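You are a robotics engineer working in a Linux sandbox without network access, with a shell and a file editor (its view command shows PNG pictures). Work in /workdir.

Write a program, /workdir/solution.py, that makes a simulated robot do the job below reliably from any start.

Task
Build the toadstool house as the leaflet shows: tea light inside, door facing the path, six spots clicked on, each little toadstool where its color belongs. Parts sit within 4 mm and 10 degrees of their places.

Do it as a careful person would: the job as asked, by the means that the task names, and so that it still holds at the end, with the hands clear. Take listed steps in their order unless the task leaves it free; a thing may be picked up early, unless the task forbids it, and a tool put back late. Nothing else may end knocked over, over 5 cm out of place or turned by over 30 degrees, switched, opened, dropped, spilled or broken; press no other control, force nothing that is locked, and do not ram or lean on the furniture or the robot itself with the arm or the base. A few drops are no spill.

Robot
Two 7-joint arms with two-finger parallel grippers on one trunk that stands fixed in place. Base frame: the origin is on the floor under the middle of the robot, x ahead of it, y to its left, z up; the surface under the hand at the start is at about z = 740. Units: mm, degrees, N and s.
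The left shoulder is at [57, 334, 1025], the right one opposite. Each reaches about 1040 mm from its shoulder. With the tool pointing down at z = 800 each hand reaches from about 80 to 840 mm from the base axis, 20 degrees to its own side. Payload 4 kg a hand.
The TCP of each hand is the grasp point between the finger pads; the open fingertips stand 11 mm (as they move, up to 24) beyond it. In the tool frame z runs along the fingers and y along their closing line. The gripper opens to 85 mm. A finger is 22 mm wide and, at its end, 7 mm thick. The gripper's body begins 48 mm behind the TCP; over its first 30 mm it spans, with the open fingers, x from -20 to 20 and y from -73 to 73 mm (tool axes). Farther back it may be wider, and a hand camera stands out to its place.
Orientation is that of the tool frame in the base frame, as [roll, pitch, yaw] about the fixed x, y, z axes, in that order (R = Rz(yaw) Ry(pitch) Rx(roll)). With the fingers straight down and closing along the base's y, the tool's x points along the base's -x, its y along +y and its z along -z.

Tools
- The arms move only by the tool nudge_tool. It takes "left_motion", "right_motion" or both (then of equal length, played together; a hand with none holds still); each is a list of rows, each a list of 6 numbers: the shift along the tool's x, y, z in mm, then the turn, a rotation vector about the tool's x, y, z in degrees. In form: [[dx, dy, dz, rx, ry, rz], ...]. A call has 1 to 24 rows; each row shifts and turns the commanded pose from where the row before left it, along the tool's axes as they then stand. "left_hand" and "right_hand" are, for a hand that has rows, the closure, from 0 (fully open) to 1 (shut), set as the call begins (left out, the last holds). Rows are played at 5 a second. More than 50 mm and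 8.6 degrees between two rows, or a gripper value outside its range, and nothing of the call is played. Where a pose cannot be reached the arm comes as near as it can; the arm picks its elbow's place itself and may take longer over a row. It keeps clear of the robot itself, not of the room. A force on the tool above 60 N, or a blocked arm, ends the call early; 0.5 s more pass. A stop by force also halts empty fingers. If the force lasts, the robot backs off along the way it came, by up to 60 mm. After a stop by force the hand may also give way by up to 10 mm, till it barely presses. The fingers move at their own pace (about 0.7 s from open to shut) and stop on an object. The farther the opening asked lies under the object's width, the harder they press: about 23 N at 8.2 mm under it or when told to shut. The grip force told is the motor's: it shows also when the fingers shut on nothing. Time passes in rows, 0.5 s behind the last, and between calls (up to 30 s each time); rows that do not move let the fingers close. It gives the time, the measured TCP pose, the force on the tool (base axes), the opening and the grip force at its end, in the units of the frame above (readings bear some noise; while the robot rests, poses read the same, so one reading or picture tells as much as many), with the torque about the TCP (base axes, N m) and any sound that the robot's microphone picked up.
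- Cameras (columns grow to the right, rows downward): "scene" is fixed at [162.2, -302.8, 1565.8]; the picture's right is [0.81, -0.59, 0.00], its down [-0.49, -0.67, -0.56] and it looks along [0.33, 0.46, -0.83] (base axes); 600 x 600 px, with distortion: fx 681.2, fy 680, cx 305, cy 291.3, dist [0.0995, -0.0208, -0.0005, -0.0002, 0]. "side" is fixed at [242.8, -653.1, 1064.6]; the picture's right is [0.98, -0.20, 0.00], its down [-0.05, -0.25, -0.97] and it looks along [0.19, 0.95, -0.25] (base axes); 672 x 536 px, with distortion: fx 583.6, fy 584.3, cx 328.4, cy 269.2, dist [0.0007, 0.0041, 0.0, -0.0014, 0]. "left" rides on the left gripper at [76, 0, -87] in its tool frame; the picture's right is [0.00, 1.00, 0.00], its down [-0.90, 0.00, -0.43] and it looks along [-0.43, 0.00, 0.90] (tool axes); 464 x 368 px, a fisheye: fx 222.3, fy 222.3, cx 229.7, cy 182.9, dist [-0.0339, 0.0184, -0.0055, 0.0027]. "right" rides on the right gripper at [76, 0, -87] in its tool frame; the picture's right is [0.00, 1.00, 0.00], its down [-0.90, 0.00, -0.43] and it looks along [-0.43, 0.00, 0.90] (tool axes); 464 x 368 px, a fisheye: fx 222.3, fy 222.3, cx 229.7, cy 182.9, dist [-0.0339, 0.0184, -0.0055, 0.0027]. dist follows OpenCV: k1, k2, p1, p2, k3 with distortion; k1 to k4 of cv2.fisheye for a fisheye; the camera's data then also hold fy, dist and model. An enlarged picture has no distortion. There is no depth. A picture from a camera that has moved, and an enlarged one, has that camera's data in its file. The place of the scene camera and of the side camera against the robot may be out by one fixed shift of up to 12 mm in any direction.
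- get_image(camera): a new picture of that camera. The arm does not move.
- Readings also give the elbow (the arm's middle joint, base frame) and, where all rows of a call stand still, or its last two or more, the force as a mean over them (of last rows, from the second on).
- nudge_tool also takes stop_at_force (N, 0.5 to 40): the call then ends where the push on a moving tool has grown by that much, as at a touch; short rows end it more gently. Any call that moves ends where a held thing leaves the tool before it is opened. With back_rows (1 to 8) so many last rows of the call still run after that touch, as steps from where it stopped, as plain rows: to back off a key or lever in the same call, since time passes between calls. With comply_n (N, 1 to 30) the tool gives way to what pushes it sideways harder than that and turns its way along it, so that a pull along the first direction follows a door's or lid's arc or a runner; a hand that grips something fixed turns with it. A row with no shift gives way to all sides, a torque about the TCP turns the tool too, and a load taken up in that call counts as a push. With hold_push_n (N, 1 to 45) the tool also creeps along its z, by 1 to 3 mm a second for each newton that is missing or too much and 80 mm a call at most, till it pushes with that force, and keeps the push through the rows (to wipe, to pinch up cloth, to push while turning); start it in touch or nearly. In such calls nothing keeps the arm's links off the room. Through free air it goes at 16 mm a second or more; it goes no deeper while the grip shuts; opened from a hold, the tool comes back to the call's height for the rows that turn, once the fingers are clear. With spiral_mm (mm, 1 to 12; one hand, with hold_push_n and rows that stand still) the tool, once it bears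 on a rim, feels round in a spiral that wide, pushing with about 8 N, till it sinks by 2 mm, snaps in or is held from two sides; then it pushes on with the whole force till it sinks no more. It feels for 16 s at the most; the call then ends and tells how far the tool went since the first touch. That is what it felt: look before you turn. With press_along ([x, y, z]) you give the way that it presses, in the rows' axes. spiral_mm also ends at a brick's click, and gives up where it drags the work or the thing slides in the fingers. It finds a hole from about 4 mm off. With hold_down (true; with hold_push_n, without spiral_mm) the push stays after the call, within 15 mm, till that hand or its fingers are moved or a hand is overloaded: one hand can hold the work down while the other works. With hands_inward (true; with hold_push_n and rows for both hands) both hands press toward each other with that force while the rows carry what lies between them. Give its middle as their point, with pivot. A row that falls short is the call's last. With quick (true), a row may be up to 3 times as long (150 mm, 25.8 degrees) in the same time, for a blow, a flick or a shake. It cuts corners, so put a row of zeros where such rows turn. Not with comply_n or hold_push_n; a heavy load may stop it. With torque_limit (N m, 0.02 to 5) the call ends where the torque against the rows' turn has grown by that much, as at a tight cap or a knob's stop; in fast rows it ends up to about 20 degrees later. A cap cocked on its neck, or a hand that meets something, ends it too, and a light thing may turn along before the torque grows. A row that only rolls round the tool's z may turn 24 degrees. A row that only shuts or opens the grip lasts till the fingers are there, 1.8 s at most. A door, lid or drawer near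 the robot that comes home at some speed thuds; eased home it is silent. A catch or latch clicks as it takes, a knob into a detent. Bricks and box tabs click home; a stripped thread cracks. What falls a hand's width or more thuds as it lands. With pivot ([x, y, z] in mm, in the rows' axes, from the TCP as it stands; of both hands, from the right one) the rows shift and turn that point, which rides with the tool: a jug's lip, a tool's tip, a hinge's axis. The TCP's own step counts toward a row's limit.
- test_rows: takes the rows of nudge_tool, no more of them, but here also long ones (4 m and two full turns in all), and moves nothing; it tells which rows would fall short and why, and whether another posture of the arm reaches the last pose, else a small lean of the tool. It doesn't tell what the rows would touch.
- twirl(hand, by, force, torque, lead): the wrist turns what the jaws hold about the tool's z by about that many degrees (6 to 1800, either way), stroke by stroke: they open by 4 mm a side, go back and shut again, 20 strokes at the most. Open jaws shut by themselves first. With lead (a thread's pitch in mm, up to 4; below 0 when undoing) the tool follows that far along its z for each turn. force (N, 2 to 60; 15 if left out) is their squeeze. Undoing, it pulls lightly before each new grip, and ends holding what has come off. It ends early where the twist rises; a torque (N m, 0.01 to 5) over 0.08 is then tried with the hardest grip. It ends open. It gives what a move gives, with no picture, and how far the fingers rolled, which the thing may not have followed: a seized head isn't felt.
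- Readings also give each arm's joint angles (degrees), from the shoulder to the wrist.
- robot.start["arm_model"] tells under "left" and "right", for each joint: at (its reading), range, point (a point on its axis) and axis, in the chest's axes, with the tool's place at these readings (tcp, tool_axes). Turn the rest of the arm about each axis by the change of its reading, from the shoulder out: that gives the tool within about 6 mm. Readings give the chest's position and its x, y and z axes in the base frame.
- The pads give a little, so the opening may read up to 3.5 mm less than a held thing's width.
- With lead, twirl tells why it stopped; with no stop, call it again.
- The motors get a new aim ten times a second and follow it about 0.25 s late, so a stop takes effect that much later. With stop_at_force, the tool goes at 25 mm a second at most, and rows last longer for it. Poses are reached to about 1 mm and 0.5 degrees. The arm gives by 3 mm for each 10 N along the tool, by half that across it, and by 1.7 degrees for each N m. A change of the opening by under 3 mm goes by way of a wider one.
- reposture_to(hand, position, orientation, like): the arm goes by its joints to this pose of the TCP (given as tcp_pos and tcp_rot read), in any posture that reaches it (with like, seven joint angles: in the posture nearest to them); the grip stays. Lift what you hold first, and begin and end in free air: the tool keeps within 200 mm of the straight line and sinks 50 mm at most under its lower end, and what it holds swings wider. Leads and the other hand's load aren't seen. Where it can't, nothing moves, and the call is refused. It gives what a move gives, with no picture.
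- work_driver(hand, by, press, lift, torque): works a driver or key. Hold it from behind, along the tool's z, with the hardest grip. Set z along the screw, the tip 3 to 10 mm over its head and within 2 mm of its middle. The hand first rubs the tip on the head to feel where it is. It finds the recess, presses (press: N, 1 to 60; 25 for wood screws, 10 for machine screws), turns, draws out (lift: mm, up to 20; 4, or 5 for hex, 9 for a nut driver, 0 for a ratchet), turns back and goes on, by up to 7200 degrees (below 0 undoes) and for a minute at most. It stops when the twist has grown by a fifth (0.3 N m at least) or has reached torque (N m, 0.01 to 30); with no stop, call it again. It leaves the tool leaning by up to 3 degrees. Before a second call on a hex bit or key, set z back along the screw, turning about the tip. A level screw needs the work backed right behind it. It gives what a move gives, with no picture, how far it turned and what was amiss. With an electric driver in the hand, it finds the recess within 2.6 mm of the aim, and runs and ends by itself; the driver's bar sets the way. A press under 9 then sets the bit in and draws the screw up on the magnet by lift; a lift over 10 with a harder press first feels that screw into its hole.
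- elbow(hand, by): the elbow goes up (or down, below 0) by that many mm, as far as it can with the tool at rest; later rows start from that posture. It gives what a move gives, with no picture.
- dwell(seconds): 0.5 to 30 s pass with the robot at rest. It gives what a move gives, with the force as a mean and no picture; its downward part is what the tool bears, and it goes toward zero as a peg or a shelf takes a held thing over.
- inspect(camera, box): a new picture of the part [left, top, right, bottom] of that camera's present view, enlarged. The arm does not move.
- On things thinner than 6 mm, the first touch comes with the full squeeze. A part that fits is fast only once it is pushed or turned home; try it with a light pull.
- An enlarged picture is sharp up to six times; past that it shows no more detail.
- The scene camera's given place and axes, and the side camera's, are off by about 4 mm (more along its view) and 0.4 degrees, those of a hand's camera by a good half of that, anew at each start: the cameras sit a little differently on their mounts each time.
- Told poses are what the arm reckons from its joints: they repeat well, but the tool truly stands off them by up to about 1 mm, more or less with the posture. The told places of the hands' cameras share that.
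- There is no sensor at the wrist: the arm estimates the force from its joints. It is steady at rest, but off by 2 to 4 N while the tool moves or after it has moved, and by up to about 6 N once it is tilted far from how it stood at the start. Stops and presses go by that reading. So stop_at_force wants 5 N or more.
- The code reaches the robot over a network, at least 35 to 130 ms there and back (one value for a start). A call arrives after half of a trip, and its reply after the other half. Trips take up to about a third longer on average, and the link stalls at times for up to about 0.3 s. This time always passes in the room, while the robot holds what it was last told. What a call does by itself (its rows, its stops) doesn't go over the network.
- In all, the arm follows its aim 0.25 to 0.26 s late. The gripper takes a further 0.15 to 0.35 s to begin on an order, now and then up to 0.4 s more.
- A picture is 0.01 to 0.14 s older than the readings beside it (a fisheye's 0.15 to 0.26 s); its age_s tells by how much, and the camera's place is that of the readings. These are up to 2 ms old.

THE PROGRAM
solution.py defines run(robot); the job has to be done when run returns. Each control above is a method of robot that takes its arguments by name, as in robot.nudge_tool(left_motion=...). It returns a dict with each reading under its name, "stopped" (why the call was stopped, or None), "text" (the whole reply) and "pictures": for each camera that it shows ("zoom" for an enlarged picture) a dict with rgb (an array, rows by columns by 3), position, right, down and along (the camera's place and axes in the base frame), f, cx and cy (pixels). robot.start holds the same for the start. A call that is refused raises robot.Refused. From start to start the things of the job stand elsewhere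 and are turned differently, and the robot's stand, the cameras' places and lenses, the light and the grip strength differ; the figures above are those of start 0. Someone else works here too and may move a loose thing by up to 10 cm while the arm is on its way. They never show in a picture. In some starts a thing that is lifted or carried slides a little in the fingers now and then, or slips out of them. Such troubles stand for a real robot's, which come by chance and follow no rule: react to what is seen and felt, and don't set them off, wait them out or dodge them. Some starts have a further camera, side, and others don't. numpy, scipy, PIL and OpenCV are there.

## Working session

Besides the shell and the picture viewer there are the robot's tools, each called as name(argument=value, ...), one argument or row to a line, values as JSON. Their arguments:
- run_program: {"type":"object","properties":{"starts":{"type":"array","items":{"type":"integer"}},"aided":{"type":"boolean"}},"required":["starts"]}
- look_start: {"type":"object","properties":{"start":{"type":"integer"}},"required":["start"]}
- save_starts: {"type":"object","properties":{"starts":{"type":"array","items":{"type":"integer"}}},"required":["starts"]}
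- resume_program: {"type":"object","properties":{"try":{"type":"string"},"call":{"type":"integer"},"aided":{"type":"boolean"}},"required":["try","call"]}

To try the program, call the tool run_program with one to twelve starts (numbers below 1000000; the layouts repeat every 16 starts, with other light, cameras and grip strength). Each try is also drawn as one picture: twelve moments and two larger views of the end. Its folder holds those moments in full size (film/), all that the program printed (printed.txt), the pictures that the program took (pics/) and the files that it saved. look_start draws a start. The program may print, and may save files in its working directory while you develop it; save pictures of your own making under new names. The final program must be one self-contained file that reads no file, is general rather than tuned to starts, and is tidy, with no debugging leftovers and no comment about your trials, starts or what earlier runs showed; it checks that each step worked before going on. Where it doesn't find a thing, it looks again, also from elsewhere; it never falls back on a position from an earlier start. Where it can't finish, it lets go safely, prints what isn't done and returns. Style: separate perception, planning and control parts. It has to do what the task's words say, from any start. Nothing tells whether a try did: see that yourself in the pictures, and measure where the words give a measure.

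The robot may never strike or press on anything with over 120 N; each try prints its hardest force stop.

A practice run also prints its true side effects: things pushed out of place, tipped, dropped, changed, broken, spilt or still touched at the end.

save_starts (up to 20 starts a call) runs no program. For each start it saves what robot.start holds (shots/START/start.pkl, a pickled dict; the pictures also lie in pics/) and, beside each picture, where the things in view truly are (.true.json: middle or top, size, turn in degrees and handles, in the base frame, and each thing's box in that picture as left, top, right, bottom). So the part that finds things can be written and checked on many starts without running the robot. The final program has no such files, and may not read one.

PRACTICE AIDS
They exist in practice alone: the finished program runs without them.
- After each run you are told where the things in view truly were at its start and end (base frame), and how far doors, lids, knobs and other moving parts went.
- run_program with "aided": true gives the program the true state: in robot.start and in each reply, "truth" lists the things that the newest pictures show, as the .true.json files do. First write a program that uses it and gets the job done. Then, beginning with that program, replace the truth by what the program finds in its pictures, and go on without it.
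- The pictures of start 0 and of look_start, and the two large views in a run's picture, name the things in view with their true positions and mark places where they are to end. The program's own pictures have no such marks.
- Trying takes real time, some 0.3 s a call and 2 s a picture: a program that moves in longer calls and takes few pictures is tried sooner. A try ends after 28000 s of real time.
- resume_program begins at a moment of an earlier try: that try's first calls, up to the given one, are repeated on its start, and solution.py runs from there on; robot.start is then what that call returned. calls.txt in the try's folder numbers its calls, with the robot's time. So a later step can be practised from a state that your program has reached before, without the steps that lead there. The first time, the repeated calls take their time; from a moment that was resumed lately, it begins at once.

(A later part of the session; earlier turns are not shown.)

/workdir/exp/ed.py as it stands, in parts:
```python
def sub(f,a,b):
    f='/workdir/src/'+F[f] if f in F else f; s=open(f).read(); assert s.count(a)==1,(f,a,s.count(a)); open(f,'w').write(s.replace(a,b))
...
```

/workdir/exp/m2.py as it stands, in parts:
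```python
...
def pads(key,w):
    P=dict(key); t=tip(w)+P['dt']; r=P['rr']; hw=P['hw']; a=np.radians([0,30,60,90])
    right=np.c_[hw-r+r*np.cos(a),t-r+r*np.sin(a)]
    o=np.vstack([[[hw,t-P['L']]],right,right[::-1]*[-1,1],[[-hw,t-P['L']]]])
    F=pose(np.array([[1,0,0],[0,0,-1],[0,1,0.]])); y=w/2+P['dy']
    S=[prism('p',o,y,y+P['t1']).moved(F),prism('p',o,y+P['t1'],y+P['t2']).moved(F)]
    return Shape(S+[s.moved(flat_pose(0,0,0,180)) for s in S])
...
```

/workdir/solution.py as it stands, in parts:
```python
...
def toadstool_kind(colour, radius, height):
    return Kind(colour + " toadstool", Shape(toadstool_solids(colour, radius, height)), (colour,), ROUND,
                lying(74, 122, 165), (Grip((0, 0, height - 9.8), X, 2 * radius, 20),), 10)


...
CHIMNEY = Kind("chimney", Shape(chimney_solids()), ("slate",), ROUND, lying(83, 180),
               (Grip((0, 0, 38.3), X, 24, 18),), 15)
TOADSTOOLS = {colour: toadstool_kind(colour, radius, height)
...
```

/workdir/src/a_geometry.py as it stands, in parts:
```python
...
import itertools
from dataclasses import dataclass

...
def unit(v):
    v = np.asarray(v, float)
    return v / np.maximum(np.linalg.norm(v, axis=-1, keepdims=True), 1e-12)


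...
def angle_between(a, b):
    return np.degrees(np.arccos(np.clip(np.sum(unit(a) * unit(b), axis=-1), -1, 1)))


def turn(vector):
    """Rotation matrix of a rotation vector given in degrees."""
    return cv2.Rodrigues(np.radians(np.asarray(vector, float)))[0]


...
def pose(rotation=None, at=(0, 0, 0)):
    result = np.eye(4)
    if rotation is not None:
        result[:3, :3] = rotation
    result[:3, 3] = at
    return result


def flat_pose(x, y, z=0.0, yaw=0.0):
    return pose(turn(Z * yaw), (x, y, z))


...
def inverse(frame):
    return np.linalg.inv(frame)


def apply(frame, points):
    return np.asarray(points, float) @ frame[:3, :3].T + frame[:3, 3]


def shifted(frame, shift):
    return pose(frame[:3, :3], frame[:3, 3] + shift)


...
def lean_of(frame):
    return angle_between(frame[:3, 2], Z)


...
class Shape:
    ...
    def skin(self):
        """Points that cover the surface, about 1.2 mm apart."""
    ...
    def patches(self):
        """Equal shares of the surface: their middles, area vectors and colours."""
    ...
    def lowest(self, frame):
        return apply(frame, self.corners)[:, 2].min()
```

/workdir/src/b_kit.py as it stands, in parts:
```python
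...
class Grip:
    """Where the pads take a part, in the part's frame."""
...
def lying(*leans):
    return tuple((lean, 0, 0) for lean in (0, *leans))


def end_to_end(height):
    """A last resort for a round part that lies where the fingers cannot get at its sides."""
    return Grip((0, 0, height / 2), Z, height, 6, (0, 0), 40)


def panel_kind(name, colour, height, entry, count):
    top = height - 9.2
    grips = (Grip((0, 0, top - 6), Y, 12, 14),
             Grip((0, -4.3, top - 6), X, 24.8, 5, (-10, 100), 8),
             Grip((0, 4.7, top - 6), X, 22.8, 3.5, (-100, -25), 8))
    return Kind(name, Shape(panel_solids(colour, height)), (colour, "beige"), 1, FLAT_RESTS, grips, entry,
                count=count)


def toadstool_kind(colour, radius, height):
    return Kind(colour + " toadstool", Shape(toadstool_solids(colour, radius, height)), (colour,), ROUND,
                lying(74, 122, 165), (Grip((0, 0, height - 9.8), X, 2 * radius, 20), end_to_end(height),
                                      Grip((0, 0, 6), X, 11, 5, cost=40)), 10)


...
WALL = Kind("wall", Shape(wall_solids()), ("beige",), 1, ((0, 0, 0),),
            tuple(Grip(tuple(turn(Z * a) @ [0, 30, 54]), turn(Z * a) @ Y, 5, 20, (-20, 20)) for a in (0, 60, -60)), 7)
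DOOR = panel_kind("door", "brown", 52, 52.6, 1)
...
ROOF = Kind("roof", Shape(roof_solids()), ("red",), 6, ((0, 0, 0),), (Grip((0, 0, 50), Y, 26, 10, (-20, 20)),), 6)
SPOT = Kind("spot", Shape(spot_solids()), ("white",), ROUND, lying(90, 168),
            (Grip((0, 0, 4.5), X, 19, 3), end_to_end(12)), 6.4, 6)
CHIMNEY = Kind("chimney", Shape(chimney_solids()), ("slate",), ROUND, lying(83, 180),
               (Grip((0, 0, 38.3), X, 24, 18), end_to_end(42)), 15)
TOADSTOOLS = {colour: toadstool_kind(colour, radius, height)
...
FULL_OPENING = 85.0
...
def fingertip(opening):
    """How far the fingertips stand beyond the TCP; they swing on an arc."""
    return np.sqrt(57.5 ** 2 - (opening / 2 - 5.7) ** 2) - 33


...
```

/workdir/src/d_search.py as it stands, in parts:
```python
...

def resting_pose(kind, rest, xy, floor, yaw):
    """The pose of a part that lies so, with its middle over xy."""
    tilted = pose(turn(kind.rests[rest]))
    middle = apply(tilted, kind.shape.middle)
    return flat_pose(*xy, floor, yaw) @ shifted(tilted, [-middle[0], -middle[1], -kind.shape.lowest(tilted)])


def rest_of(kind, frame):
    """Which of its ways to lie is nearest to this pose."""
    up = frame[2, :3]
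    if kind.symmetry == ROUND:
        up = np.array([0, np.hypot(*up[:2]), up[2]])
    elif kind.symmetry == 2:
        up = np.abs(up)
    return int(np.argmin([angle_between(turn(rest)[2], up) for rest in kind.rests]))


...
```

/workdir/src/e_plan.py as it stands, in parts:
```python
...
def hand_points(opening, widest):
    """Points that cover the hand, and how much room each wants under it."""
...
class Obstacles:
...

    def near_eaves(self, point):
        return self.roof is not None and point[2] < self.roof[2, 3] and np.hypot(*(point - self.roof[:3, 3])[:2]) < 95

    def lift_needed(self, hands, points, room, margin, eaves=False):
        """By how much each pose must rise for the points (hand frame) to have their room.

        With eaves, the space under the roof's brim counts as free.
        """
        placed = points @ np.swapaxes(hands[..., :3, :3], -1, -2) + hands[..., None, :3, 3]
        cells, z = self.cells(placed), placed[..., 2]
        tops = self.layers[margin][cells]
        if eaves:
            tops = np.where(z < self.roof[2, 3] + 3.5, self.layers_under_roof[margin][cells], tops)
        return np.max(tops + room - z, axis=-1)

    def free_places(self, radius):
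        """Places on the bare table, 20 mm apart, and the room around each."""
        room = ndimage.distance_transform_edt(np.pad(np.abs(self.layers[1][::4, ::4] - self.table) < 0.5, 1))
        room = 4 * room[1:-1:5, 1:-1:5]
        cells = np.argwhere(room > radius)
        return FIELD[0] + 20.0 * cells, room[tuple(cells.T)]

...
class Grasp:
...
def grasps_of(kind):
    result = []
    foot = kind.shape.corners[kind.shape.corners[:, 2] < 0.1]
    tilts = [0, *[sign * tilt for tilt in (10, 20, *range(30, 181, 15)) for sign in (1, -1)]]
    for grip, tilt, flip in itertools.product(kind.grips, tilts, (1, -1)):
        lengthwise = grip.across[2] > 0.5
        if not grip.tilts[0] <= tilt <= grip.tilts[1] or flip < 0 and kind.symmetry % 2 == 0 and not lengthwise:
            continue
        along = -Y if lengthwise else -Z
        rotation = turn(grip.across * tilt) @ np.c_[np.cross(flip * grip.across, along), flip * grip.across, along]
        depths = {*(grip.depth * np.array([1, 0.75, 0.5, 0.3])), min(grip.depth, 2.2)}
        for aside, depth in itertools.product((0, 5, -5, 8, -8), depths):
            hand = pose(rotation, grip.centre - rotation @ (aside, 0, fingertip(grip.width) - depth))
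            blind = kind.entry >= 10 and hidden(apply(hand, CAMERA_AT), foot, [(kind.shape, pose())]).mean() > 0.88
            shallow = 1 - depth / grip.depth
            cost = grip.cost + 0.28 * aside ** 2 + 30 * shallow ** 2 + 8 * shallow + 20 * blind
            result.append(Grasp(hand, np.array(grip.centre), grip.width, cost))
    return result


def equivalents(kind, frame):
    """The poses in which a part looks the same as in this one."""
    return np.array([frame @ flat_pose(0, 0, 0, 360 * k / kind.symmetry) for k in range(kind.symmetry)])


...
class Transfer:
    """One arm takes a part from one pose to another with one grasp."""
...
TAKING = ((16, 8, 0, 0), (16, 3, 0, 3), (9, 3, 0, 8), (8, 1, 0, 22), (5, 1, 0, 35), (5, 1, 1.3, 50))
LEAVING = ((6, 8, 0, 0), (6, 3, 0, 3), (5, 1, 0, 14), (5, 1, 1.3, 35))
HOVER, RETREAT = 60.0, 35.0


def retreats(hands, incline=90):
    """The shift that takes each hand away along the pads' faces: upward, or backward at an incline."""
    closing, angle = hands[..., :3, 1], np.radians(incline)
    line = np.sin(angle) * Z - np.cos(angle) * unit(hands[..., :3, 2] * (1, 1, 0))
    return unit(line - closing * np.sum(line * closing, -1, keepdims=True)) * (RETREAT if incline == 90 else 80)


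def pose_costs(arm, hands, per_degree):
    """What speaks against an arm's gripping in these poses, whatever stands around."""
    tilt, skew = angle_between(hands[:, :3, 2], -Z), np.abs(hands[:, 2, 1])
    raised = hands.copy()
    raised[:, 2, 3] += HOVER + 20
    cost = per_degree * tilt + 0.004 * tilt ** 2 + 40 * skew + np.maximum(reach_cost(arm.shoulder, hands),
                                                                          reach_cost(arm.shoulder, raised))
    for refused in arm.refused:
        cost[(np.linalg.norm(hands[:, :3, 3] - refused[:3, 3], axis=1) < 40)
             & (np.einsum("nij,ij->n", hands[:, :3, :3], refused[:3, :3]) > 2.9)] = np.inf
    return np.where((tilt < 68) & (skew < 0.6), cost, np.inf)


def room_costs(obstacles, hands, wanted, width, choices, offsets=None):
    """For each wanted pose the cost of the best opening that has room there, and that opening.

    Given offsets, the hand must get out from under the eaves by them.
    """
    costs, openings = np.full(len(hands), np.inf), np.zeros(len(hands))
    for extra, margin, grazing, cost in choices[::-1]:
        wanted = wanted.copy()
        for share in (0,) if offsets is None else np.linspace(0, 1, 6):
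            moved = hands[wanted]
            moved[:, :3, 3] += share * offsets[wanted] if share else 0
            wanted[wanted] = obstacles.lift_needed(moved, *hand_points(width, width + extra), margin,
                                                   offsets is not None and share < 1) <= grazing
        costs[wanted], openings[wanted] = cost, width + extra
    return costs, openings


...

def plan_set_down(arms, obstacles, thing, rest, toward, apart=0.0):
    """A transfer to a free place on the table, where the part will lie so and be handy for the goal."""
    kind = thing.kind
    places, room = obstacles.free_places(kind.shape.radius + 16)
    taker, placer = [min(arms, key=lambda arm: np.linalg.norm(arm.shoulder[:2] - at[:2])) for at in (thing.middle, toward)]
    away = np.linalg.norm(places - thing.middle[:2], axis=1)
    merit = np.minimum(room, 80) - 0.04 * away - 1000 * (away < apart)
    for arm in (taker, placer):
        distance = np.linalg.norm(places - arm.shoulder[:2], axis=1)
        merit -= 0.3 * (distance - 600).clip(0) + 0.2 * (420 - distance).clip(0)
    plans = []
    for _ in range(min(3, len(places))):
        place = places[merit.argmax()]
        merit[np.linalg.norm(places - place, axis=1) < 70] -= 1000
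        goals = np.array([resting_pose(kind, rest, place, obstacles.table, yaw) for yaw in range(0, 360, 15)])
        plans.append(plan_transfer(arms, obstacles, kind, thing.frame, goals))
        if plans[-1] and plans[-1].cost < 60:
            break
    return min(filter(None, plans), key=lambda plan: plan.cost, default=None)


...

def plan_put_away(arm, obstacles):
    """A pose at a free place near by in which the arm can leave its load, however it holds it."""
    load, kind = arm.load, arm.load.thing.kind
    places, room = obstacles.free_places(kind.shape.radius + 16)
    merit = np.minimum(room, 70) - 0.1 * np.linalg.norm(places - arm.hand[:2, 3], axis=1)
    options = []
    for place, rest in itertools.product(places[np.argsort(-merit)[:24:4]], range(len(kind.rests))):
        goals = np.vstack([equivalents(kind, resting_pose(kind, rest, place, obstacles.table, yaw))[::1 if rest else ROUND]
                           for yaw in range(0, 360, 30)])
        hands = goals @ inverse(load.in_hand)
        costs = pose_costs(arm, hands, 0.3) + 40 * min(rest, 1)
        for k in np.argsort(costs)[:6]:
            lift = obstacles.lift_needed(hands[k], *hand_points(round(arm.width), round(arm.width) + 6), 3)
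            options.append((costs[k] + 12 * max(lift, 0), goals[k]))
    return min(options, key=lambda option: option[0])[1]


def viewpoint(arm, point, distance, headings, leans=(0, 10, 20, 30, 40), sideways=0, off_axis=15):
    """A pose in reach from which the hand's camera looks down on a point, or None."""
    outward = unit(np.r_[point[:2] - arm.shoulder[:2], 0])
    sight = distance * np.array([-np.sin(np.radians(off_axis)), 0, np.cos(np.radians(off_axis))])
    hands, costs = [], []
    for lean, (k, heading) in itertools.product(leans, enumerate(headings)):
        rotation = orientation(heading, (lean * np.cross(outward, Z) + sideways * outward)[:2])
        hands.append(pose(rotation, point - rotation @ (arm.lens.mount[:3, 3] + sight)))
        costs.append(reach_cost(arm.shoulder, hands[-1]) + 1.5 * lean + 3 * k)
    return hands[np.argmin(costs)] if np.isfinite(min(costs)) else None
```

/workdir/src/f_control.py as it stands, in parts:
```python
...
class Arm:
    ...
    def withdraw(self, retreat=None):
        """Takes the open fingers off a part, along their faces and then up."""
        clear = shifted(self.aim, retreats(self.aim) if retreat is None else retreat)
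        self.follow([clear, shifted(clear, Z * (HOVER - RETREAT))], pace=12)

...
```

```bash
cd /workdir && cat src/h_job.py src/z_dev.py; cat exp/st.py exp/ed.py build.py
```

```text
# =============================================================================
# The job
# =============================================================================

class Stuck(Setback):
    """There is nothing to try, as things are known to stand."""


def close_by(a, b):
    shift, turning = gap_between(a, b)
    return shift < 12 and turning < 20


class Builder:
    def __init__(self, robot):
        self.world = World(TABLE)
        self.mover = Mover(robot, self.world)
        self.scout = Scout(self.mover, self.world)
        self.todo = leaflet_steps()
        self.in_doubt = False       # whether things may be elsewhere than the world's record has them

    def seat_of(self, step):
        return self.world.of(step.onto)[0].frame @ step.seat

    def plan_direct(self, step, thing):
        goals = equivalents(step.kind, self.seat_of(step))
        return plan_transfer(self.mover.arms, Obstacles(self.world, thing), step.kind, thing.frame, goals, 110)

    def plan_aside(self, step, thing):
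        obstacles = Obstacles(self.world, thing)
        for rest in range(thing.rest + 1):
            transfer = plan_set_down(self.mover.arms, obstacles, thing, rest, self.seat_of(step)[:3, 3])
            if transfer:
                return transfer

    def feasible(self, thing, planner):
        """The best transfer of which the robot confirms that it is in reach, if any."""
        for _ in range(8):
            transfer = planner(thing)
            if transfer is None:
                return None
            arm, taking, leaving = transfer.arm, transfer.taking, transfer.leaving
            self.mover.make_way(arm)
            if arm.reaches([transfer.hover, taking, transfer.hover, shifted(leaving, Z * HOVER), leaving]):
                return transfer
            arm.refused.append(leaving if arm.reaches([transfer.hover, taking]) else taking)

    def approach(self, thing, planner):
        """Brings a hand over a part, looks at it there and returns the transfer for it, if any."""
        transfer = self.feasible(thing, planner)
        for _ in range(3):
            if transfer is None:
                break
            self.mover.travel(transfer.arm, transfer.hover, transfer.opening)
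            if not self.scout.locate(transfer.arm, thing):
                raise Setback(f"the {thing.kind.name} is not where it was")
            earlier, transfer = transfer, self.feasible(thing, planner)
            if transfer and transfer.arm is earlier.arm and close_by(transfer.taking, earlier.taking):
                break
        return transfer

    def take(self, thing, transfer):
        arm, grasp, hand = transfer.arm, transfer.grasp, transfer.taking
        if not close_by(arm.aim, transfer.hover):
            self.mover.travel(arm, transfer.hover, transfer.opening)
        arm.follow([transfer.hover, shifted(hand, transfer.retreat)], transfer.opening, 15)
        if not arm.feel_to(hand) or gap_between(arm.hand, hand)[0] < 2.5:
            arm.set_fingers(0)
        if not max(1.2, grasp.width - 4) < arm.width < grasp.width + 3:
            self.let_go(arm, max(transfer.opening, arm.width + 4), transfer.retreat)
            raise Setback(f"the fingers did not get hold of the {thing.kind.name}")
        miss = apply(inverse(arm.hand) @ transfer.start, grasp.centre) - apply(inverse(grasp.hand), grasp.centre)
        self.world.things.remove(thing)
        in_hand = shifted(inverse(grasp.hand), miss * (1, 0, 1))
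        arm.load = Load(thing, grasp, in_hand, in_hand)
        if arm.feel_to(shifted(arm.aim, transfer.retreat), 15):
            arm.feel_to(hand)
            self.let_go(arm, transfer.opening, transfer.retreat)
            raise Setback(f"the {thing.kind.name} does not come free")

    @staticmethod
    def let_go(arm, opening, retreat=None):
        arm.load = None
        arm.set_fingers(opening)
        arm.withdraw(retreat)

    def set_down(self, arm, goal=None):
        """Leaves the load on the table: in that pose if given and the grip allows, else as best it can."""
        load = arm.load
        for _ in range(3):
            if goal is None or load.slid:
                goal, load.slid = plan_put_away(arm, Obstacles(self.world)), False
            self.mover.travel(arm, self.mover.cleared(arm, shifted(goal @ inverse(load.in_hand), Z * 15)))
            self.scout.sight_load(arm)
            if not load.slid:
                break
        hand = goal @ inverse(load.in_hand)
        arm.follow([shifted(hand, Z * (arm.aim[2, 3] - hand[2, 3]))])
        arm.feel_to(shifted(hand, -Z * 4), 6, 3)
        self.let_go(arm, arm.width + 7)
        self.world.things.append(Thing(load.thing.kind, goal, rest_of(load.thing.kind, goal), load.thing.quality))

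    def press_home(self, arm, step, goal):
        """Lowers the load into its seat; returns whether it went all the way."""
        ready = shifted(goal, Z * (step.kind.entry + 5))
        arm.follow([ready])
        arm.sounds = ""
        for force in (TOUCH, 14):
            arm.feel_to(shifted(goal, -Z * (2.5 + 0.3 * force)), force, 3)
            if "snap" in arm.sounds if step.clicks else arm.hand[2, 3] - goal[2, 3] < 2.3:
                return True
        arm.feel_to(ready, 15)
        return False

    def insert(self, step, transfer):
        """Carries the load to its seat, lines it up by sight, lowers it in and checks that it sits.

        Returns False, with the part still in the hand, if it wants a new grip.
        """
        arm, load, kind, anchor = transfer.arm, transfer.arm.load, step.kind, self.world.of(step.onto)[0]
        seat, release = inverse(anchor.frame) @ transfer.goal, transfer.release
        mouth = transfer.goal[:3, 3] + Z * kind.entry
        self.mover.travel(arm, self.scout.vantage(arm, anchor, mouth, transfer.goal @ inverse(load.in_hand), kind.entry))
        seen = self.scout.sight_anchor(arm, anchor, mouth, 1.5)
        if seen is None:
            raise Setback(f"the {anchor.kind.name} is not where it was")
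        misses = 0
        for _ in range(9):
            if not self.scout.sight_load(arm):
                return False
            if load.slid:
                leaving = plan_leaving(arm, Obstacles(self.world), equivalents(kind, anchor.frame @ seat))
                if leaving is None:
                    return False
                seat, release, load.slid = inverse(anchor.frame) @ leaving[0], leaving[1], False
            ready = shifted(seen @ seat @ inverse(load.in_hand), Z * (kind.entry + 5))
            if max(gap_between(arm.aim, ready)) > 3:
                self.mover.travel(arm, ready)
                continue
            again = self.scout.sight_anchor(arm, anchor, mouth, 0.5)
            seen = seen if again is None else again
            aside = turn(Z * 135 * misses) @ X * (1.2 if misses > 1 else 0)
            if self.press_home(arm, step, shifted(seen @ seat @ inverse(load.in_hand), aside)):
                break
            misses += 1
        else:
            return False
        self.let_go(arm, release)
        if "pop" in arm.sounds or not self.scout.sight_seated(arm, kind, anchor.frame @ seat):
            raise Setback(f"the {kind.name} does not sit in its place")
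        self.world.things.append(Thing(kind, anchor.frame @ seat, built=True))
        return True

    def move_aside(self, thing, planner):
        transfer = self.approach(thing, planner)
        if transfer:
            self.take(thing, transfer)
            self.set_down(transfer.arm, transfer.goal)
        return transfer is not None

    def make_room(self, thing):
        """Moves away a loose part that stands too near for the fingers."""
        def apart(other):
            return np.linalg.norm(other.middle[:2] - thing.middle[:2]) - other.kind.shape.radius

        def planner(other):
            return plan_set_down(self.mover.arms, Obstacles(self.world, other), other, other.rest, other.middle, 60)

        neighbours = [other for other in self.world.things if other.kind in PARTS and not other.built and other is not thing]
        return any(self.move_aside(other, planner) for other in sorted(neighbours, key=apart) if apart(other) < 70)

    def build(self, step):
        """Does one step: in one go if it can, else after setting a part down more handily."""
        for arm in self.mover.arms:
            arm.refused.clear()
        for _ in range(7):
            things = sorted(self.world.loose(step.kind), key=lambda thing: -thing.quality)
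            if not things:
                raise Stuck(f"no {step.kind.name} is in sight")
            plans = [self.plan_direct(step, thing) for thing in things]
            thing = things[np.argmin([plan.cost - 100 * min(thing.quality, 0.75) if plan else np.inf
                                      for thing, plan in zip(things, plans)])]
            transfer = self.approach(thing, functools.partial(self.plan_direct, step))
            if transfer:
                self.take(thing, transfer)
                if self.insert(step, transfer):
                    return
                self.set_down(transfer.arm)
            elif self.move_aside(thing, functools.partial(self.plan_aside, step)):
                continue
            elif not thing.examined:
                if not self.scout.reexamine(thing):
                    raise Setback(f"the {step.kind.name} is not where it was")
            elif not self.make_room(thing):
                break
        raise Stuck(f"no way was found to put in the {step.kind.name}")

    def empty_hands(self):
        for arm in self.mover.arms:
            if arm.load:
                self.set_down(arm)

    def attempt(self, step):
        """Tries a step, taking stock after each setback; returns whether it got done."""
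        for _ in range(5):
            try:
                if self.in_doubt:
                    self.empty_hands()
                    self.scout.take_stock()
                    self.in_doubt = False
                self.build(step)
                return True
            except Setback as setback:
                print(f"Setback: {setback}.")
                self.in_doubt = True
                if isinstance(setback, Dropped):
                    self.world.lost_at[setback.kind] = setback.place
                if isinstance(setback, Stuck):
                    self.stuck += 1
                    if self.stuck > 1:
                        break
        return False

    def work(self):
        if not self.world.things:
            self.scout.first_survey()
        undone = []
        while self.todo:
            step, self.stuck = self.todo[0], 0
            if not (any(thing.built for thing in self.world.of(step.onto)) and self.attempt(step)):
                undone.append(step.kind.name)
            self.todo.pop(0)
        self.empty_hands()
        for arm in self.mover.arms:
            self.mover.park(arm)
        if undone:
            print("Not done:", ", ".join(undone))


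def run(robot):
    Builder(robot).work()


# ---- dev hooks ----
import pickle, time, os, traceback
np.set_printoptions(precision=2, suppress=True, linewidth=200)
_T0 = time.time(); _N = dict(calls=0, fit=0); _LOGF = open("log.txt", "w"); _FITS = []
def LOG(*a):
    print("%4.0f c%d" % (time.time() - _T0, _N["calls"]), *a, file=_LOGF, flush=True)
_NAMES = {id(k.shape): k.name for k in (BASE, RACK, *PARTS)}
def _body(b):
    return (_NAMES.get(id(b[0])) or next(w for w in range(90) if len(b[0].solids) == 8 and abs(b[0].solids[0].rings[1, 0, 1] - w / 2) < .01), b[1])
def _pack(v):
    return dict(png=cv2.imencode(".png", v.rgb)[1], f=v.f, centre=v.centre, hand=v.hand, mount=v.lens.mount, table=v.lens.table, screens=[_body(b) for b in v.screens])
_CHAIN = {}
class _Robot:
    def __init__(s, r): s.r, s.start, s.Refused = r, r.start, r.Refused
    def __getattr__(s, name):
        def call(**k):
            _N["calls"] += 1
            r = getattr(s.r, name)(**k)
            side = "left" if "left_motion" in k else "right"
            if name == "nudge_tool":
                opt = {a: round(b, 2) if isinstance(b, float) else b for a, b in k.items() if "motion" not in a}
                extra = [a + ": " + str(r[a]).replace("the force on the tool changed by as much as was asked; the commanded pose now lies on the row's line, as far along as the tool got", "TOUCH") for a in r if a not in ("text", "pictures", "clock", "truth") and not a.startswith(("left_", "right_", "chest")) and r[a] and not isinstance(r[a], list) and not a.startswith("stopped in")]
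                H = pose(Rotation.from_euler("xyz", r[side + "_tcp_rot"], degrees=True).as_matrix(), r[side + "_tcp_pos"])
                C = _CHAIN.get(side)
                for row in k[side + "_motion"] if C is not None else (): C = C @ small_motion(np.array(row))
                C = _CHAIN[side] = H if C is None or r["stopped"] else C
                extra.append("chain %s %s" % (np.round(H[:3, 3] - C[:3, 3], 1), np.round(turn_vector(H @ inverse(C)), 1)))
                LOG("  ", side[0], len(k[side + "_motion"]), opt, np.array(r[side + "_tcp_pos"]), "w", r[side + "_width"], "F", np.array(r[side + "_force"]), *extra)
            if name == "test_rows" and "short" in r["text"]: LOG("   test", r["text"][:300])
            return r
        return call
def _wrap(cls, name, before=None, after=None):
    f = getattr(cls, name)
    def g(*a, **k):
        if before: before(*a, **k)
        r = f(*a, **k)
        if after: after(r, *a, **k)
        return r
    setattr(cls, name, g)
_fit_edges = fit_edges; _CTX = [None]
def _record(views, shape, frame, spread, axes, others, fit, **more):
    ax = pose(at=frame[:3, 3]) if axes is None else axes
    d = inverse(ax) @ fit.frame @ inverse(frame) @ ax
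    _N["fit"] += 1
    LOG("   fit%d" % _N["fit"], _CTX[0], _NAMES.get(id(shape)), "sup %.2f n %d" % (fit.support, fit.samples), d[:3, 3], turn_vector(d))
    with open("fits.pkl", "ab") as f:
        pickle.dump(dict(n=_N["fit"], ctx=_CTX[0], views=[_pack(v) for v in views], kind=_NAMES.get(id(shape)), frame=frame, spread=spread, axes=axes, others=[_body(b) for b in others], fit=fit.frame, support=fit.support, **more), f)
def fit_edges(views, shape, frame, spread, axes=None, others=()):
    fit = _fit_edges(views, shape, frame, spread, axes, others)
    if _CTX[0] and _CTX[0] != "load": _record(views, shape, frame, spread, axes, others, fit)
    return fit
_fit_held = fit_held
def fit_held(view, kind, frame, pivot):
    fit = _fit_held(view, kind, frame, pivot)
    _record([view], kind.shape, frame, None, pose(view.hand[:3, :3], apply(frame, pivot)), (), fit, pivot=pivot)
    return fit
for _n in [n for n in dir(Scout) if n.startswith("sight_")]:
    _wrap(Scout, _n, lambda *a, _n=_n, **k: _CTX.__setitem__(0, _n[6:]), lambda *a, **k: _CTX.__setitem__(0, None))
_LAST = {}
_wrap(Arm, "look", None, lambda v, *a, **k: _LAST.__setitem__("view", v))
def _located(r, scout, arm, thing, *a, **k):
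    _N["fit"] += 1; old = _LAST["frame"]
    LOG("   fit%d" % _N["fit"], "locate", thing.kind.name, r, "q %.2f rest %d" % (thing.quality, thing.rest), thing.middle, thing.frame[:3, 3] - old[:3, 3], "%.1f" % gap_between(old, thing.frame)[1])
    with open("fits.pkl", "ab") as f:
        pickle.dump(dict(n=_N["fit"], ctx="locate", views=[_pack(_LAST["view"])], kind=thing.kind.name, frame=old, others=[_body(b) for b in scout.world.bodies(thing.middle, 80, thing)], fit=thing.frame, support=thing.quality), f)
_wrap(Scout, "locate", lambda s, arm, thing, *a, **k: (_LAST.__setitem__("frame", thing.frame), _CTX.__setitem__(0, None)), _located)
_wrap(Arm, "follow", None, lambda r, arm, poses, *a, **k: max(gap_between(arm.hand, poses[-1])) > 1.2 and LOG("      err", arm.hand[:3, 3] - poses[-1][:3, 3], "%.2f" % gap_between(arm.hand, poses[-1])[1]))
_wrap(Builder, "press_home", None, lambda r, b, arm, step, goal: LOG("   PRESS", r, arm.hand[:3, 3] - goal[:3, 3], arm.sounds))
_wrap(Arm, "feel_to", None, lambda r, arm, goal, *a, **k: r and LOG("      left", arm.hand[:3, 3] - goal[:3, 3], "%.2f" % gap_between(arm.hand, goal)[1]))
_wrap(Scout, "calibrate", None, lambda r, s, arm: LOG("calibrated", arm.side, r))
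def _dump_views(views, *a, **k):
    pickle.dump([_pack(v) for v in views], open("sweep%d.pkl" % _N["calls"], "wb"))
_wrap(Scout, "sweep", None, _dump_views)
_wrap(Scout, "find_parts", None, lambda r, s, *a: LOG("parts", [(t.kind.name[:6], round(float(t.quality), 2), t.rest, *map(int, t.middle[:2])) for t in s.world.things if not t.built]))
def _desc(p):
    a, b = p.start @ p.grasp.hand, p.goal @ p.grasp.hand
    return "%s cost %.0f (w%.0f g%.0f tilt %.0f/%.0f open %.0f/%.0f) to %s" % (p.arm.side, p.cost, p.grasp.width, p.grasp.cost, angle_between(a[:3, 2], -Z), angle_between(b[:3, 2], -Z), p.opening - p.grasp.width, p.release - p.grasp.width, p.goal[:3, 3])
_wrap(Builder, "take", lambda b, thing, p: LOG("take", thing.kind.name, _desc(p)))
_wrap(Builder, "set_down", lambda b, arm, goal=None: LOG("SETDOWN", goal is not None))
_recognise = World.recognise
def _rec(w, views, kind, xy, reach, without=None):
    t0 = time.process_time(); t = _recognise(w, views, kind, xy, reach, without); _N["fit"] += 1
    LOG("   fit%d" % _N["fit"], "examine", kind.name, xy, reach, "q %.2f rest %d" % (t.quality, t.rest), t.middle, "lean %.0f" % lean_of(t.frame), "%.0fs" % (time.process_time() - t0))
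    with open("fits.pkl", "ab") as f:
        pickle.dump(dict(n=_N["fit"], ctx="examine", views=[_pack(v) for v in views], kind=kind.name, xy=xy, reach=reach, frame=t.frame, others=[_body(b) for b in w.bodies(xy, 200)], fit=t.frame, support=t.quality,
                         things=[(o.kind.name, o.frame, o.rest, o.quality, o.built) for o in w.things], clutter=w.clutter.astype(np.float16)), f)
    return t
World.recognise = _rec
_follow = Arm.follow; _DROP = dict(rng=None, step=-1, at=None)
def _follow_dropping(arm, poses, opening=None, pace=40.0):
    if DROPS and arm.load and _DROP["at"] is not None and len(poses) > 8:
        way = paced([arm.aim, *poses], pace, 8)[1:]; xy = np.array([p[:2, 3] for p in way])
        moving = np.flatnonzero(np.linalg.norm(xy - xy[0], axis=1) > 15)
        if len(moving) > 2:
            k = moving[int(_DROP["at"] * (len(moving) - 1))]; _DROP["at"] = None; kind = arm.load.thing.kind; w = arm.width
            arm.play(way[:max(1, k - 2)]); arm.load = None; arm.play((way[max(1, k - 2):] + [way[-1]] * 3)[:4], w + 25)
            LOG("DROP", kind.name, way[k][:3, 3]); raise Dropped(kind, way[k][:2, 3])
    return _follow(arm, poses, opening, pace)
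Arm.follow = _follow_dropping
def _maybe_drop(b, step):
    _DROP["rng"] = _DROP["rng"] or np.random.default_rng(int(abs(b.mover.arms[0].lens.mount[2, 3]) * 1e6))
    _DROP["at"] = _DROP["rng"].random() ** 0.7 if _DROP["rng"].random() < DROPS * (0.6 if step.kind is SPOT else 1) else None
_wrap(Builder, "attempt", _maybe_drop)
_KINDS = {k.name: k for k in (BASE, RACK, *PARTS)}
def _snapshot(b, step):
    LOG("STEP", 18 - len(b.todo), step.kind.name)
    pickle.dump(dict(clutter=b.world.clutter, things=[(t.kind.name, t.frame, t.rest, t.quality, t.built) for t in b.world.things], todo=len(b.todo),
                     arms=[(a.lens.mount, a.lens.table, a.parked, a.refused) for a in b.mover.arms]), open("state%d.pkl" % _N["calls"], "wb"))
_wrap(Builder, "build", _snapshot)
_setback_init = Setback.__init__
def _setback(s, *a): LOG("SETBACK", *a); _setback_init(s, *a)
Setback.__init__ = _setback
def run(robot):
    b = Builder(_Robot(robot))
    if RESUME and robot.start["clock"] > 1:
        s = pickle.load(open(RESUME, "rb")); b.world.clutter = s["clutter"]; b.todo = b.todo[-s["todo"]:]
        b.world.things = [Thing(_KINDS[n], *r) for n, *r in s["things"]]
        for a, (m, t, p, r) in zip(b.mover.arms, s["arms"]): a.lens.mount, a.lens.table, a.parked, a.refused = m, t, p, r
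    try: b.work()
    except Exception:
        LOG(traceback.format_exc()); print(traceback.format_exc()[-600:])
    print("time %.0f calls %d" % (time.time() - _T0, _N["calls"]))
exec(open('/workdir/exp/fits.py').read().split("if __name__")[0])
class FakeArm:
    def __init__(s,side,m,t):
        s.side=side; s.shoulder=np.array([57.,334. if side=='left' else -334.,1025.]); s.hand=s.aim=pose(DOWN,(330,1.6*s.shoulder[1],1050)); s.lens=Lens(m,t); s.parked=True; s.refused=[]; s.load=None; s.width=85
def state(run,n):
    s=pickle.load(open(glob.glob(f'/workdir/runs/{run}*/state{n}.pkl')[0],'rb')); W=World(740); W.clutter=s['clutter']
    W.things=[Thing(KINDS[n],*r) for n,*r in s['things']]
    return W,[FakeArm(side,a[0],a[1]) for side,a in zip(('left','right'),s['arms'])]
def sweep(run,n): return [unpack(v) for v in pickle.load(open(glob.glob(f'/workdir/runs/{run}*/sweep{n}.pkl')[0],'rb'))]
def hmap(W,path='/tmp/h.png'):
    o=Obstacles(W); im=cv2.applyColorMap(np.clip((o.layers[1]-739)*3,0,255).astype(np.uint8)[::-1,::-1].copy(),cv2.COLORMAP_TURBO); cv2.imwrite(path,im); return im[...,::-1]
def near_views(V,p,n=4): return sorted([v for v in V if v.inside(v.project(p))],key=lambda v:np.abs(v.project(p)-v.size/2).max())[:n]
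def d(p): return p and (p.arm.side,round(p.cost),p.grasp.width,round(p.grasp.cost),float(p.opening),int(angle_between(p.taking[:3,2],-Z)),int(angle_between(p.leaving[:3,2],-Z)),p.retreat.round())
def why(A,o,t,n=8):
    R=[]; ev=o.near_eaves(t.middle)
    for g in grasps_of(t.kind):
        H=equivalents(t.kind,t.frame)@g.hand; c=np.min([pose_costs(a,H,.15) for a in A],0); ok=(angle_between(H[:,:3,2],-Z)<68)&(np.abs(H[:,2,1])<.6)
        P,room=hand_points(g.width,g.width+5)
        for k in np.flatnonzero(ok):
            pl=apply(H[k],P); cells=o.cells(pl); tops=o.layers[1][cells]
            if ev: tops=np.where(pl[:,2]<o.roof[2,3]+3.5,o.layers_under_roof[1][cells],tops)
            need=tops+room-pl[:,2]; j=need.argmax()
            R.append((round(float(need[j]),1),g.width,round(g.cost),round(float(c[k])) if np.isfinite(c[k]) else None,int(angle_between(H[k,:3,2],-Z)),round(float(H[k,2,1]),2),P[j].round(),round(float(tops[j]))))
    for w in sorted({r[1] for r in R}):
        for r in sorted([r for r in R if r[1]==w],key=lambda r:r[0])[:n]: print(r)
def sub(f,a,b):
    f='/workdir/src/'+F[f] if f in F else f; s=open(f).read(); assert s.count(a)==1,(f,a,s.count(a)); open(f,'w').write(s.replace(a,b))
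def between(f,a,b,new):
    f='/workdir/src/'+F[f] if f in F else f; s=open(f).read(); assert s.count(a)==1,(f,a,s.count(a)); i=s.index(a); j=s.index(b,i) if b else len(s); open(f,'w').write(s[:i]+new+s[j:])
import os
F={n[0]:n for n in os.listdir('/workdir/src') if n.endswith('.py')}
"""build.py [final | STATE.pkl]"""
import glob,sys,os
arg=sys.argv[1] if len(sys.argv)>1 else None
parts=[open(f).read().strip('\n') for f in sorted(glob.glob('/workdir/src/[a-y]_*.py'))]
text='\n\n\n'.join(parts)+'\n'
if arg!='final': text+='\nRESUME = %r\nDROPS = %s\n'%(arg,os.environ.get('DROPS',0))+open('/workdir/src/z_dev.py').read()
open('/workdir/solution.py','w').write(text); compile(text,'solution.py','exec'); print(len(text.splitlines()),'lines')
```

```bash
cd /workdir && cp -r src src_bak_1400 && cat > /tmp/e1.py <<'EOF'
exec(open('/workdir/exp/ed.py').read())
# kit: generic pinches replace the special last-resort grips
between('b','def end_to_end','def panel_kind','')
sub('b','''(Grip((0, 0, height - 9.8), X, 2 * radius, 20), end_to_end(height),
                                      Grip((0, 0, 6), X, 11, 5, cost=40)), 10)''','''(Grip((0, 0, height - 9.8), X, 2 * radius, 20),), 10)''')
sub('b','''lying(90, 168),
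            (Grip((0, 0, 4.5), X, 19, 3), end_to_end(12)), 6.4, 6)''','''lying(90, 168), (Grip((0, 0, 4.5), X, 19, 3),), 6.4, 6)''')
sub('b','''(Grip((0, 0, 38.3), X, 24, 18), end_to_end(42)), 15)''','''(Grip((0, 0, 38.3), X, 24, 18),), 15)''')
sub('b','''            tuple(Grip(tuple(turn(Z * a) @ [0, 30, 54]), turn(Z * a) @ Y, 5, 20, (-20, 20)) for a in (0, 60, -60)), 7)''',
'''            (*[Grip(tuple(turn(Z * a) @ [0, 30, 54]), turn(Z * a) @ Y, 5, 20, (-20, 20)) for a in (0, 60, -60)],
             *[Grip((0, 0, 48), turn(Z * a) @ X, 75, 12, (-60, 60), 70) for a in (0, 60, -60)]), 7)''')
sub('e','''        lengthwise = grip.across[2] > 0.5
        if not grip.tilts[0] <= tilt <= grip.tilts[1] or flip < 0 and kind.symmetry % 2 == 0 and not lengthwise:
            continue
        along = -Y if lengthwise else -Z
        rotation = turn(grip.across * tilt) @ np.c_[np.cross(flip * grip.across, along), flip * grip.across, along]
''','''        if not grip.tilts[0] <= tilt <= grip.tilts[1] or flip < 0 and kind.symmetry % 2 == 0:
            continue
        rotation = turn(grip.across * tilt) @ np.c_[np.cross(Z, flip * grip.across), flip * grip.across, -Z]
''')
sub('e','''def equivalents(kind, frame):''','''def pinches(shape, rotation):
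    """Wherever a hand so turned (part's frame) can close on a part with the pads bearing opposite each other."""
    local = shape.skin[::len(shape.skin) // 2500 + 1] @ rotation
    low, high, middle = local.min(0), local.max(0), shape.middle @ rotation
    tips = np.array(list(itertools.product(np.arange(low[0] - 6, high[0] + 6, 3.0),
                                           np.arange(low[2] + 2, min(high[2], low[2] + 36), 1.3))))
    between = (np.abs(local[:, 0] - tips[:, :1]) < 11) & (local[:, 2] < tips[:, 1:])
    contacts = []
    for side in (1, -1):
        outward = np.where(between, side * local[:, 1].astype(np.float32), np.float32(-99))
        touching = (outward > outward.max(1, keepdims=True) - 0.3).astype(np.float32)
        contacts.append(touching @ local.astype(np.float32) / touching.sum(1, keepdims=True))
    centres, spans = np.mean(contacts, 0), contacts[0] - contacts[1]
    widths, askew = spans[:, 1] + 0.3, angle_between(spans, Y)
    depths = tips[:, 1] - np.maximum(contacts[0][:, 2], contacts[1][:, 2])
    aside = np.maximum(*[np.abs(contact[:, 0] - tips[:, 0]) for contact in contacts])
    costs = 100 / depths.clip(1) + 0.28 * aside ** 2 + askew + 0.5 * np.linalg.norm(centres - middle, axis=1)
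    firm = between.any(1) & (depths > 2) & (aside < 9) & (askew < 17) & (widths > 4) & (widths < FULL_OPENING - 6)
    return [Grasp(pose(rotation, rotation @ (tips[k, 0], centres[k, 1], tips[k, 1] - fingertip(widths[k]))),
                  rotation @ centres[k], round(widths[k]), costs[k]) for k in np.flatnonzero(firm)]


def equivalents(kind, frame):''')
between('e','    def near_eaves','    def lift_needed','')
sub('e','''        if eaves:
''','''        if eaves and self.roof is not None:
''')
between('e','def retreats','def pose_costs','''def upward_retreat(hand):
    """The shift that takes a hand up along the faces of its pads."""
    return RETREAT * unit(Z - hand[:3, 1] * hand[2, 1])


''')
between('e','def room_costs','def plan_set_down','''def room_costs(obstacles, hands, wanted, width, choices, eaves=False):
    """For each wanted pose the cost of the best opening that has room there, and that opening."""
    costs, openings, wanted = np.full(len(hands), np.inf), np.zeros(len(hands)), wanted.copy()
    for extra, margin, grazing, cost in choices[::-1]:
        if width + extra > FULL_OPENING or not wanted.any():
            break
        points, room = hand_points(width, width + extra)
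        wanted[wanted] = obstacles.lift_needed(hands[wanted], points, room, margin, eaves) <= grazing
        costs[wanted], openings[wanted] = cost, width + extra
    return costs, openings


def plan_transfer(arms, obstacles, kind, frame, goals, limit=260.0):
    """The cheapest way to take a part from its pose to one of the goals, or None."""
    starts, options, by_rotation = equivalents(kind, frame), [], {}
    for arm, grasp in itertools.product(arms, grasps_of(kind)):
        key = arm, grasp.hand[:3, :3].tobytes(), grasp.width
        if key not in by_rotation:
            picks = starts @ grasp.hand
            swing = np.degrees(Rotation.from_matrix(arm.hand[:3, :3].T @ picks[:, :3, :3]).magnitude())
            by_rotation[key] = (pose_costs(arm, picks, 0.15) + 0.02 * swing + (5 if arm.parked else 0),
                                pose_costs(arm, goals @ grasp.hand, 0.3))
        taking, leaving = by_rotation[key]
        options.append((grasp.cost + taking.min() + leaving.min(), arm, grasp, taking, leaving))
    best = None
    for bound, arm, grasp, taking, leaving in sorted(options, key=lambda option: option[0]):
        if bound >= limit:
            break
        picks, places = starts @ grasp.hand, goals @ grasp.hand
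        room, openings = room_costs(obstacles, picks, taking - taking.min() < limit - bound, grasp.width, TAKING)
        taking = grasp.cost + taking + room
        room, releases = room_costs(obstacles, places, taking.min() + leaving < limit, grasp.width, LEAVING)
        total = taking[:, None] + leaving + room + 0.02 * angle_between(picks[:, None, :3, 0], places[None, :, :3, 0])
        i, j = np.unravel_index(total.argmin(), total.shape)
        if total[i, j] < limit:
            best = Transfer(arm, grasp, starts[i], goals[j], openings[i], releases[j], upward_retreat(picks[i]),
                            total[i, j])
            limit = best.cost - 2 - 0.03 * best.cost
    return best


def plan_rescue(arms, obstacles, thing):
    """Any way at all to draw an awkwardly lying part out along the fingers, or None."""
    shape, frame = thing.body
    axes = sorted(frame[:3, :3].T, key=lambda axis: abs(axis[2]))
    heading = np.degrees(np.arctan2(*(frame[:2, 2] if lean_of(frame) > 30 else axes[0][:2])[::-1]))
    closings = axes + [turn(Z * (heading + more)) @ turn(Y * skew) @ X for more in range(0, 180, 15)
                       for skew in (0, 18, -18)]
    lodged = max(obstacles.lift_needed(frame, shape.skin, 0, 1, True), 0)
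    options = []
    for closing, tilt in itertools.product(closings, (0, 15, -15, 30, -30, 45, -45, 58, -58)):
        along = turn(closing * tilt) @ unit(closing * closing[2] - Z)
        passing = np.array([shifted(frame, -along * way) for way in np.linspace(4, DRAW, 12)])
        if abs(closing[2]) > 0.6 or obstacles.lift_needed(passing, shape.patches[0], 0, 1, True).max() > lodged:
            continue
        grasps = pinches(shape, frame[:3, :3].T @ np.c_[np.cross(closing, along), closing, along])
        grasps += [replace(grasp, hand=grasp.hand @ flat_pose(0, 0, 0, 180)) for grasp in grasps]
        for arm in arms if grasps else ():
            costs = pose_costs(arm, frame @ np.array([grasp.hand for grasp in grasps]), 0.15)
            options += [(grasp.cost + cost, arm, grasp) for grasp, cost in zip(grasps, costs) if np.isfinite(cost)]
    best, limit = None, np.inf
    for bound, arm, grasp in sorted(options, key=lambda option: option[0]):
        if bound >= limit:
            break
        hand = frame @ grasp.hand
        (room,), (opening,) = room_costs(obstacles, hand[None], np.array([True]), grasp.width, TAKING, True)
        if bound + room < limit:
            best = Transfer(arm, grasp, frame, frame, opening, opening, -DRAW * hand[:3, 2], bound + room)
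            limit = best.cost - 5
    return best


''')
sub('e','HOVER, RETREAT = 60.0, 35.0','HOVER, RETREAT, DRAW = 60.0, 35.0, 60.0')
between('e','def plan_put_away','def viewpoint','''def plan_put_away(arm, obstacles):
    """A pose at a free place near by in which the arm can leave its load: at rest if it can, else as it hangs."""
    load, kind = arm.load, arm.load.thing.kind
    places, room = obstacles.free_places(kind.shape.radius + 16)
    merit = np.minimum(room, 70) - 0.1 * np.linalg.norm(places - arm.hand[:2, 3], axis=1)
    merit -= 0.3 * (np.linalg.norm(places - arm.shoulder[:2], axis=1) - 600).clip(0)
    ways = [(turn(rest), 40 if any(rest) else 0) for rest in kind.rests] + [((arm.hand @ load.in_hand)[:3, :3], 110)]
    options = []
    for place, (rotation, penalty) in itertools.product(places[np.argsort(-merit)[:24:4]], ways):
        goals = np.array([standing_pose(kind.shape, rotation, place, obstacles.table, yaw) for yaw in range(0, 360, 30)])
        if penalty == 40:
            goals = np.vstack([equivalents(kind, goal) for goal in goals])
        hands = goals @ inverse(load.in_hand)
        costs = pose_costs(arm, hands, 0.3) + penalty
        for k in np.argsort(costs)[:6]:
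            lift = obstacles.lift_needed(hands[k], *hand_points(round(arm.width), round(arm.width) + 6), 3)
            options.append((costs[k] + 12 * max(lift, 0), goals[k]))
    return min(options, key=lambda option: option[0])[1]


''')
between('d','def resting_pose','def rest_of','''def standing_pose(shape, rotation, xy, floor, yaw):
    """The pose of a model that touches the floor when so turned, with its middle over xy."""
    tilted = pose(rotation)
    middle = apply(tilted, shape.middle)
    return flat_pose(*xy, floor, yaw) @ shifted(tilted, [-middle[0], -middle[1], -shape.lowest(tilted)])


def resting_pose(kind, rest, xy, floor, yaw):
    return standing_pose(kind.shape, turn(kind.rests[rest]), xy, floor, yaw)


''')
sub('a','from dataclasses import dataclass','from dataclasses import dataclass, replace')
sub('f','retreats(self.aim)','upward_retreat(self.aim)')
EOF
python3 /tmp/e1.py && python3 build.py && head -30 exp/fits.py; ls runs/012_start9 runs/011_start2 runs/012_start8 | tr '\n' ' '
```

```text
2167 lines
"""fits.py RUN n n n ... : overlays of logged fits -> /tmp/o.png"""
exec(open('/workdir/exp/dev.py').read())
KINDS={k.name:k for k in (BASE,RACK,*PARTS)}
def body(b): return (KINDS[b[0]].shape if isinstance(b[0],str) else hand_shape(b[0]),b[1])
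def unpack(v,lens=None):
    return View(dict(rgb=cv2.imdecode(v['png'],1),f=v['f'],cx=v['centre'][0],cy=v['centre'][1]),lens or Lens(v['mount'],v['table']),v['hand'],[body(b) for b in v['screens']])
def fits(run):
    out={}
    with open(glob.glob(f'/workdir/runs/{run}*/fits.pkl')[0],'rb') as f:
        while True:
            try: d=pickle.load(f)
            except EOFError: break
            d['views']=[unpack(v) for v in d['views']]; d['others']=[body(b) for b in d['others']]; d['shape']=KINDS[d['kind']].shape if d['kind'] else None; out[d['n']]=d
    return out
def draw(d,raw=False):
    v=d['views'][0]; sc=2; im=cv2.resize(v.rgb,None,fx=sc,fy=sc,interpolation=cv2.INTER_CUBIC)
    if not raw:
        P=edge_samples(v,d['shape'],d['fit'],d['others'],1500)[0][::2]
        for p in v.project(apply(d['fit'],P)): cv2.circle(im,tuple(np.round(((p+.5)*sc-.5)*8).astype(int)),8,(0,255,255),-1,cv2.LINE_AA,3)
    cv2.putText(im,'%d %s %.2f'%(d['n'],d['ctx'],d['support']),(10,40),0,1.2,(255,255,0),2); return im
if __name__=='__main__' and len(sys.argv)>2 and sys.argv[0].endswith('fits.py'):
    F=fits(sys.argv[1]); ims=[draw(F[int(a.rstrip('r'))],a.endswith('r')) for a in sys.argv[2:]]
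    mont(ims,'/tmp/o.png',min(len(ims),3) if len(ims)!=4 else 2,520 if len(ims)>4 or len(ims)==3 else 700)
runs/011_start2: calls.txt film film.png fits.pkl log.txt pics printed.txt solution.py state138.pkl state156.pkl state175.pkl state194.pkl state215.pkl state259.pkl state277.pkl state295.pkl state349.pkl state367.pkl state385.pkl state403.pkl state429.pkl state447.pkl state465.pkl state520.pkl state558.pkl state596.pkl state72.pkl state92.pkl sweep138.pkl sweep343.pkl sweep42.pkl sweep520.pkl sweep558.pkl sweep596.pkl  runs/012_start8: calls.txt film film.png fits.pkl log.txt pics printed.txt solution.py state112.pkl state131.pkl state156.pkl state203.pkl state225.pkl state244.pkl state263.pkl state282.pkl state301.pkl state321.pkl state342.pkl state379.pkl state417.pkl state72.pkl state93.pkl sweep203.pkl sweep379.pkl sweep417.pkl sweep42.pkl  runs/012_start9: calls.txt film film.png fits.pkl log.txt pics printed.txt solution.py state114.pkl state134.pkl state153.pkl state173.pkl state206.pkl state225.pkl state244.pkl state263.pkl state282.pkl state301.pkl state320.pkl state340.pkl state360.pkl state379.pkl state443.pkl state462.pkl state481.pkl state501.pkl state520.pkl state568.pkl state606.pkl state71.pkl sweep114.pkl sweep42.pkl sweep443.pkl sweep568.pkl sweep606.pkl 
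```

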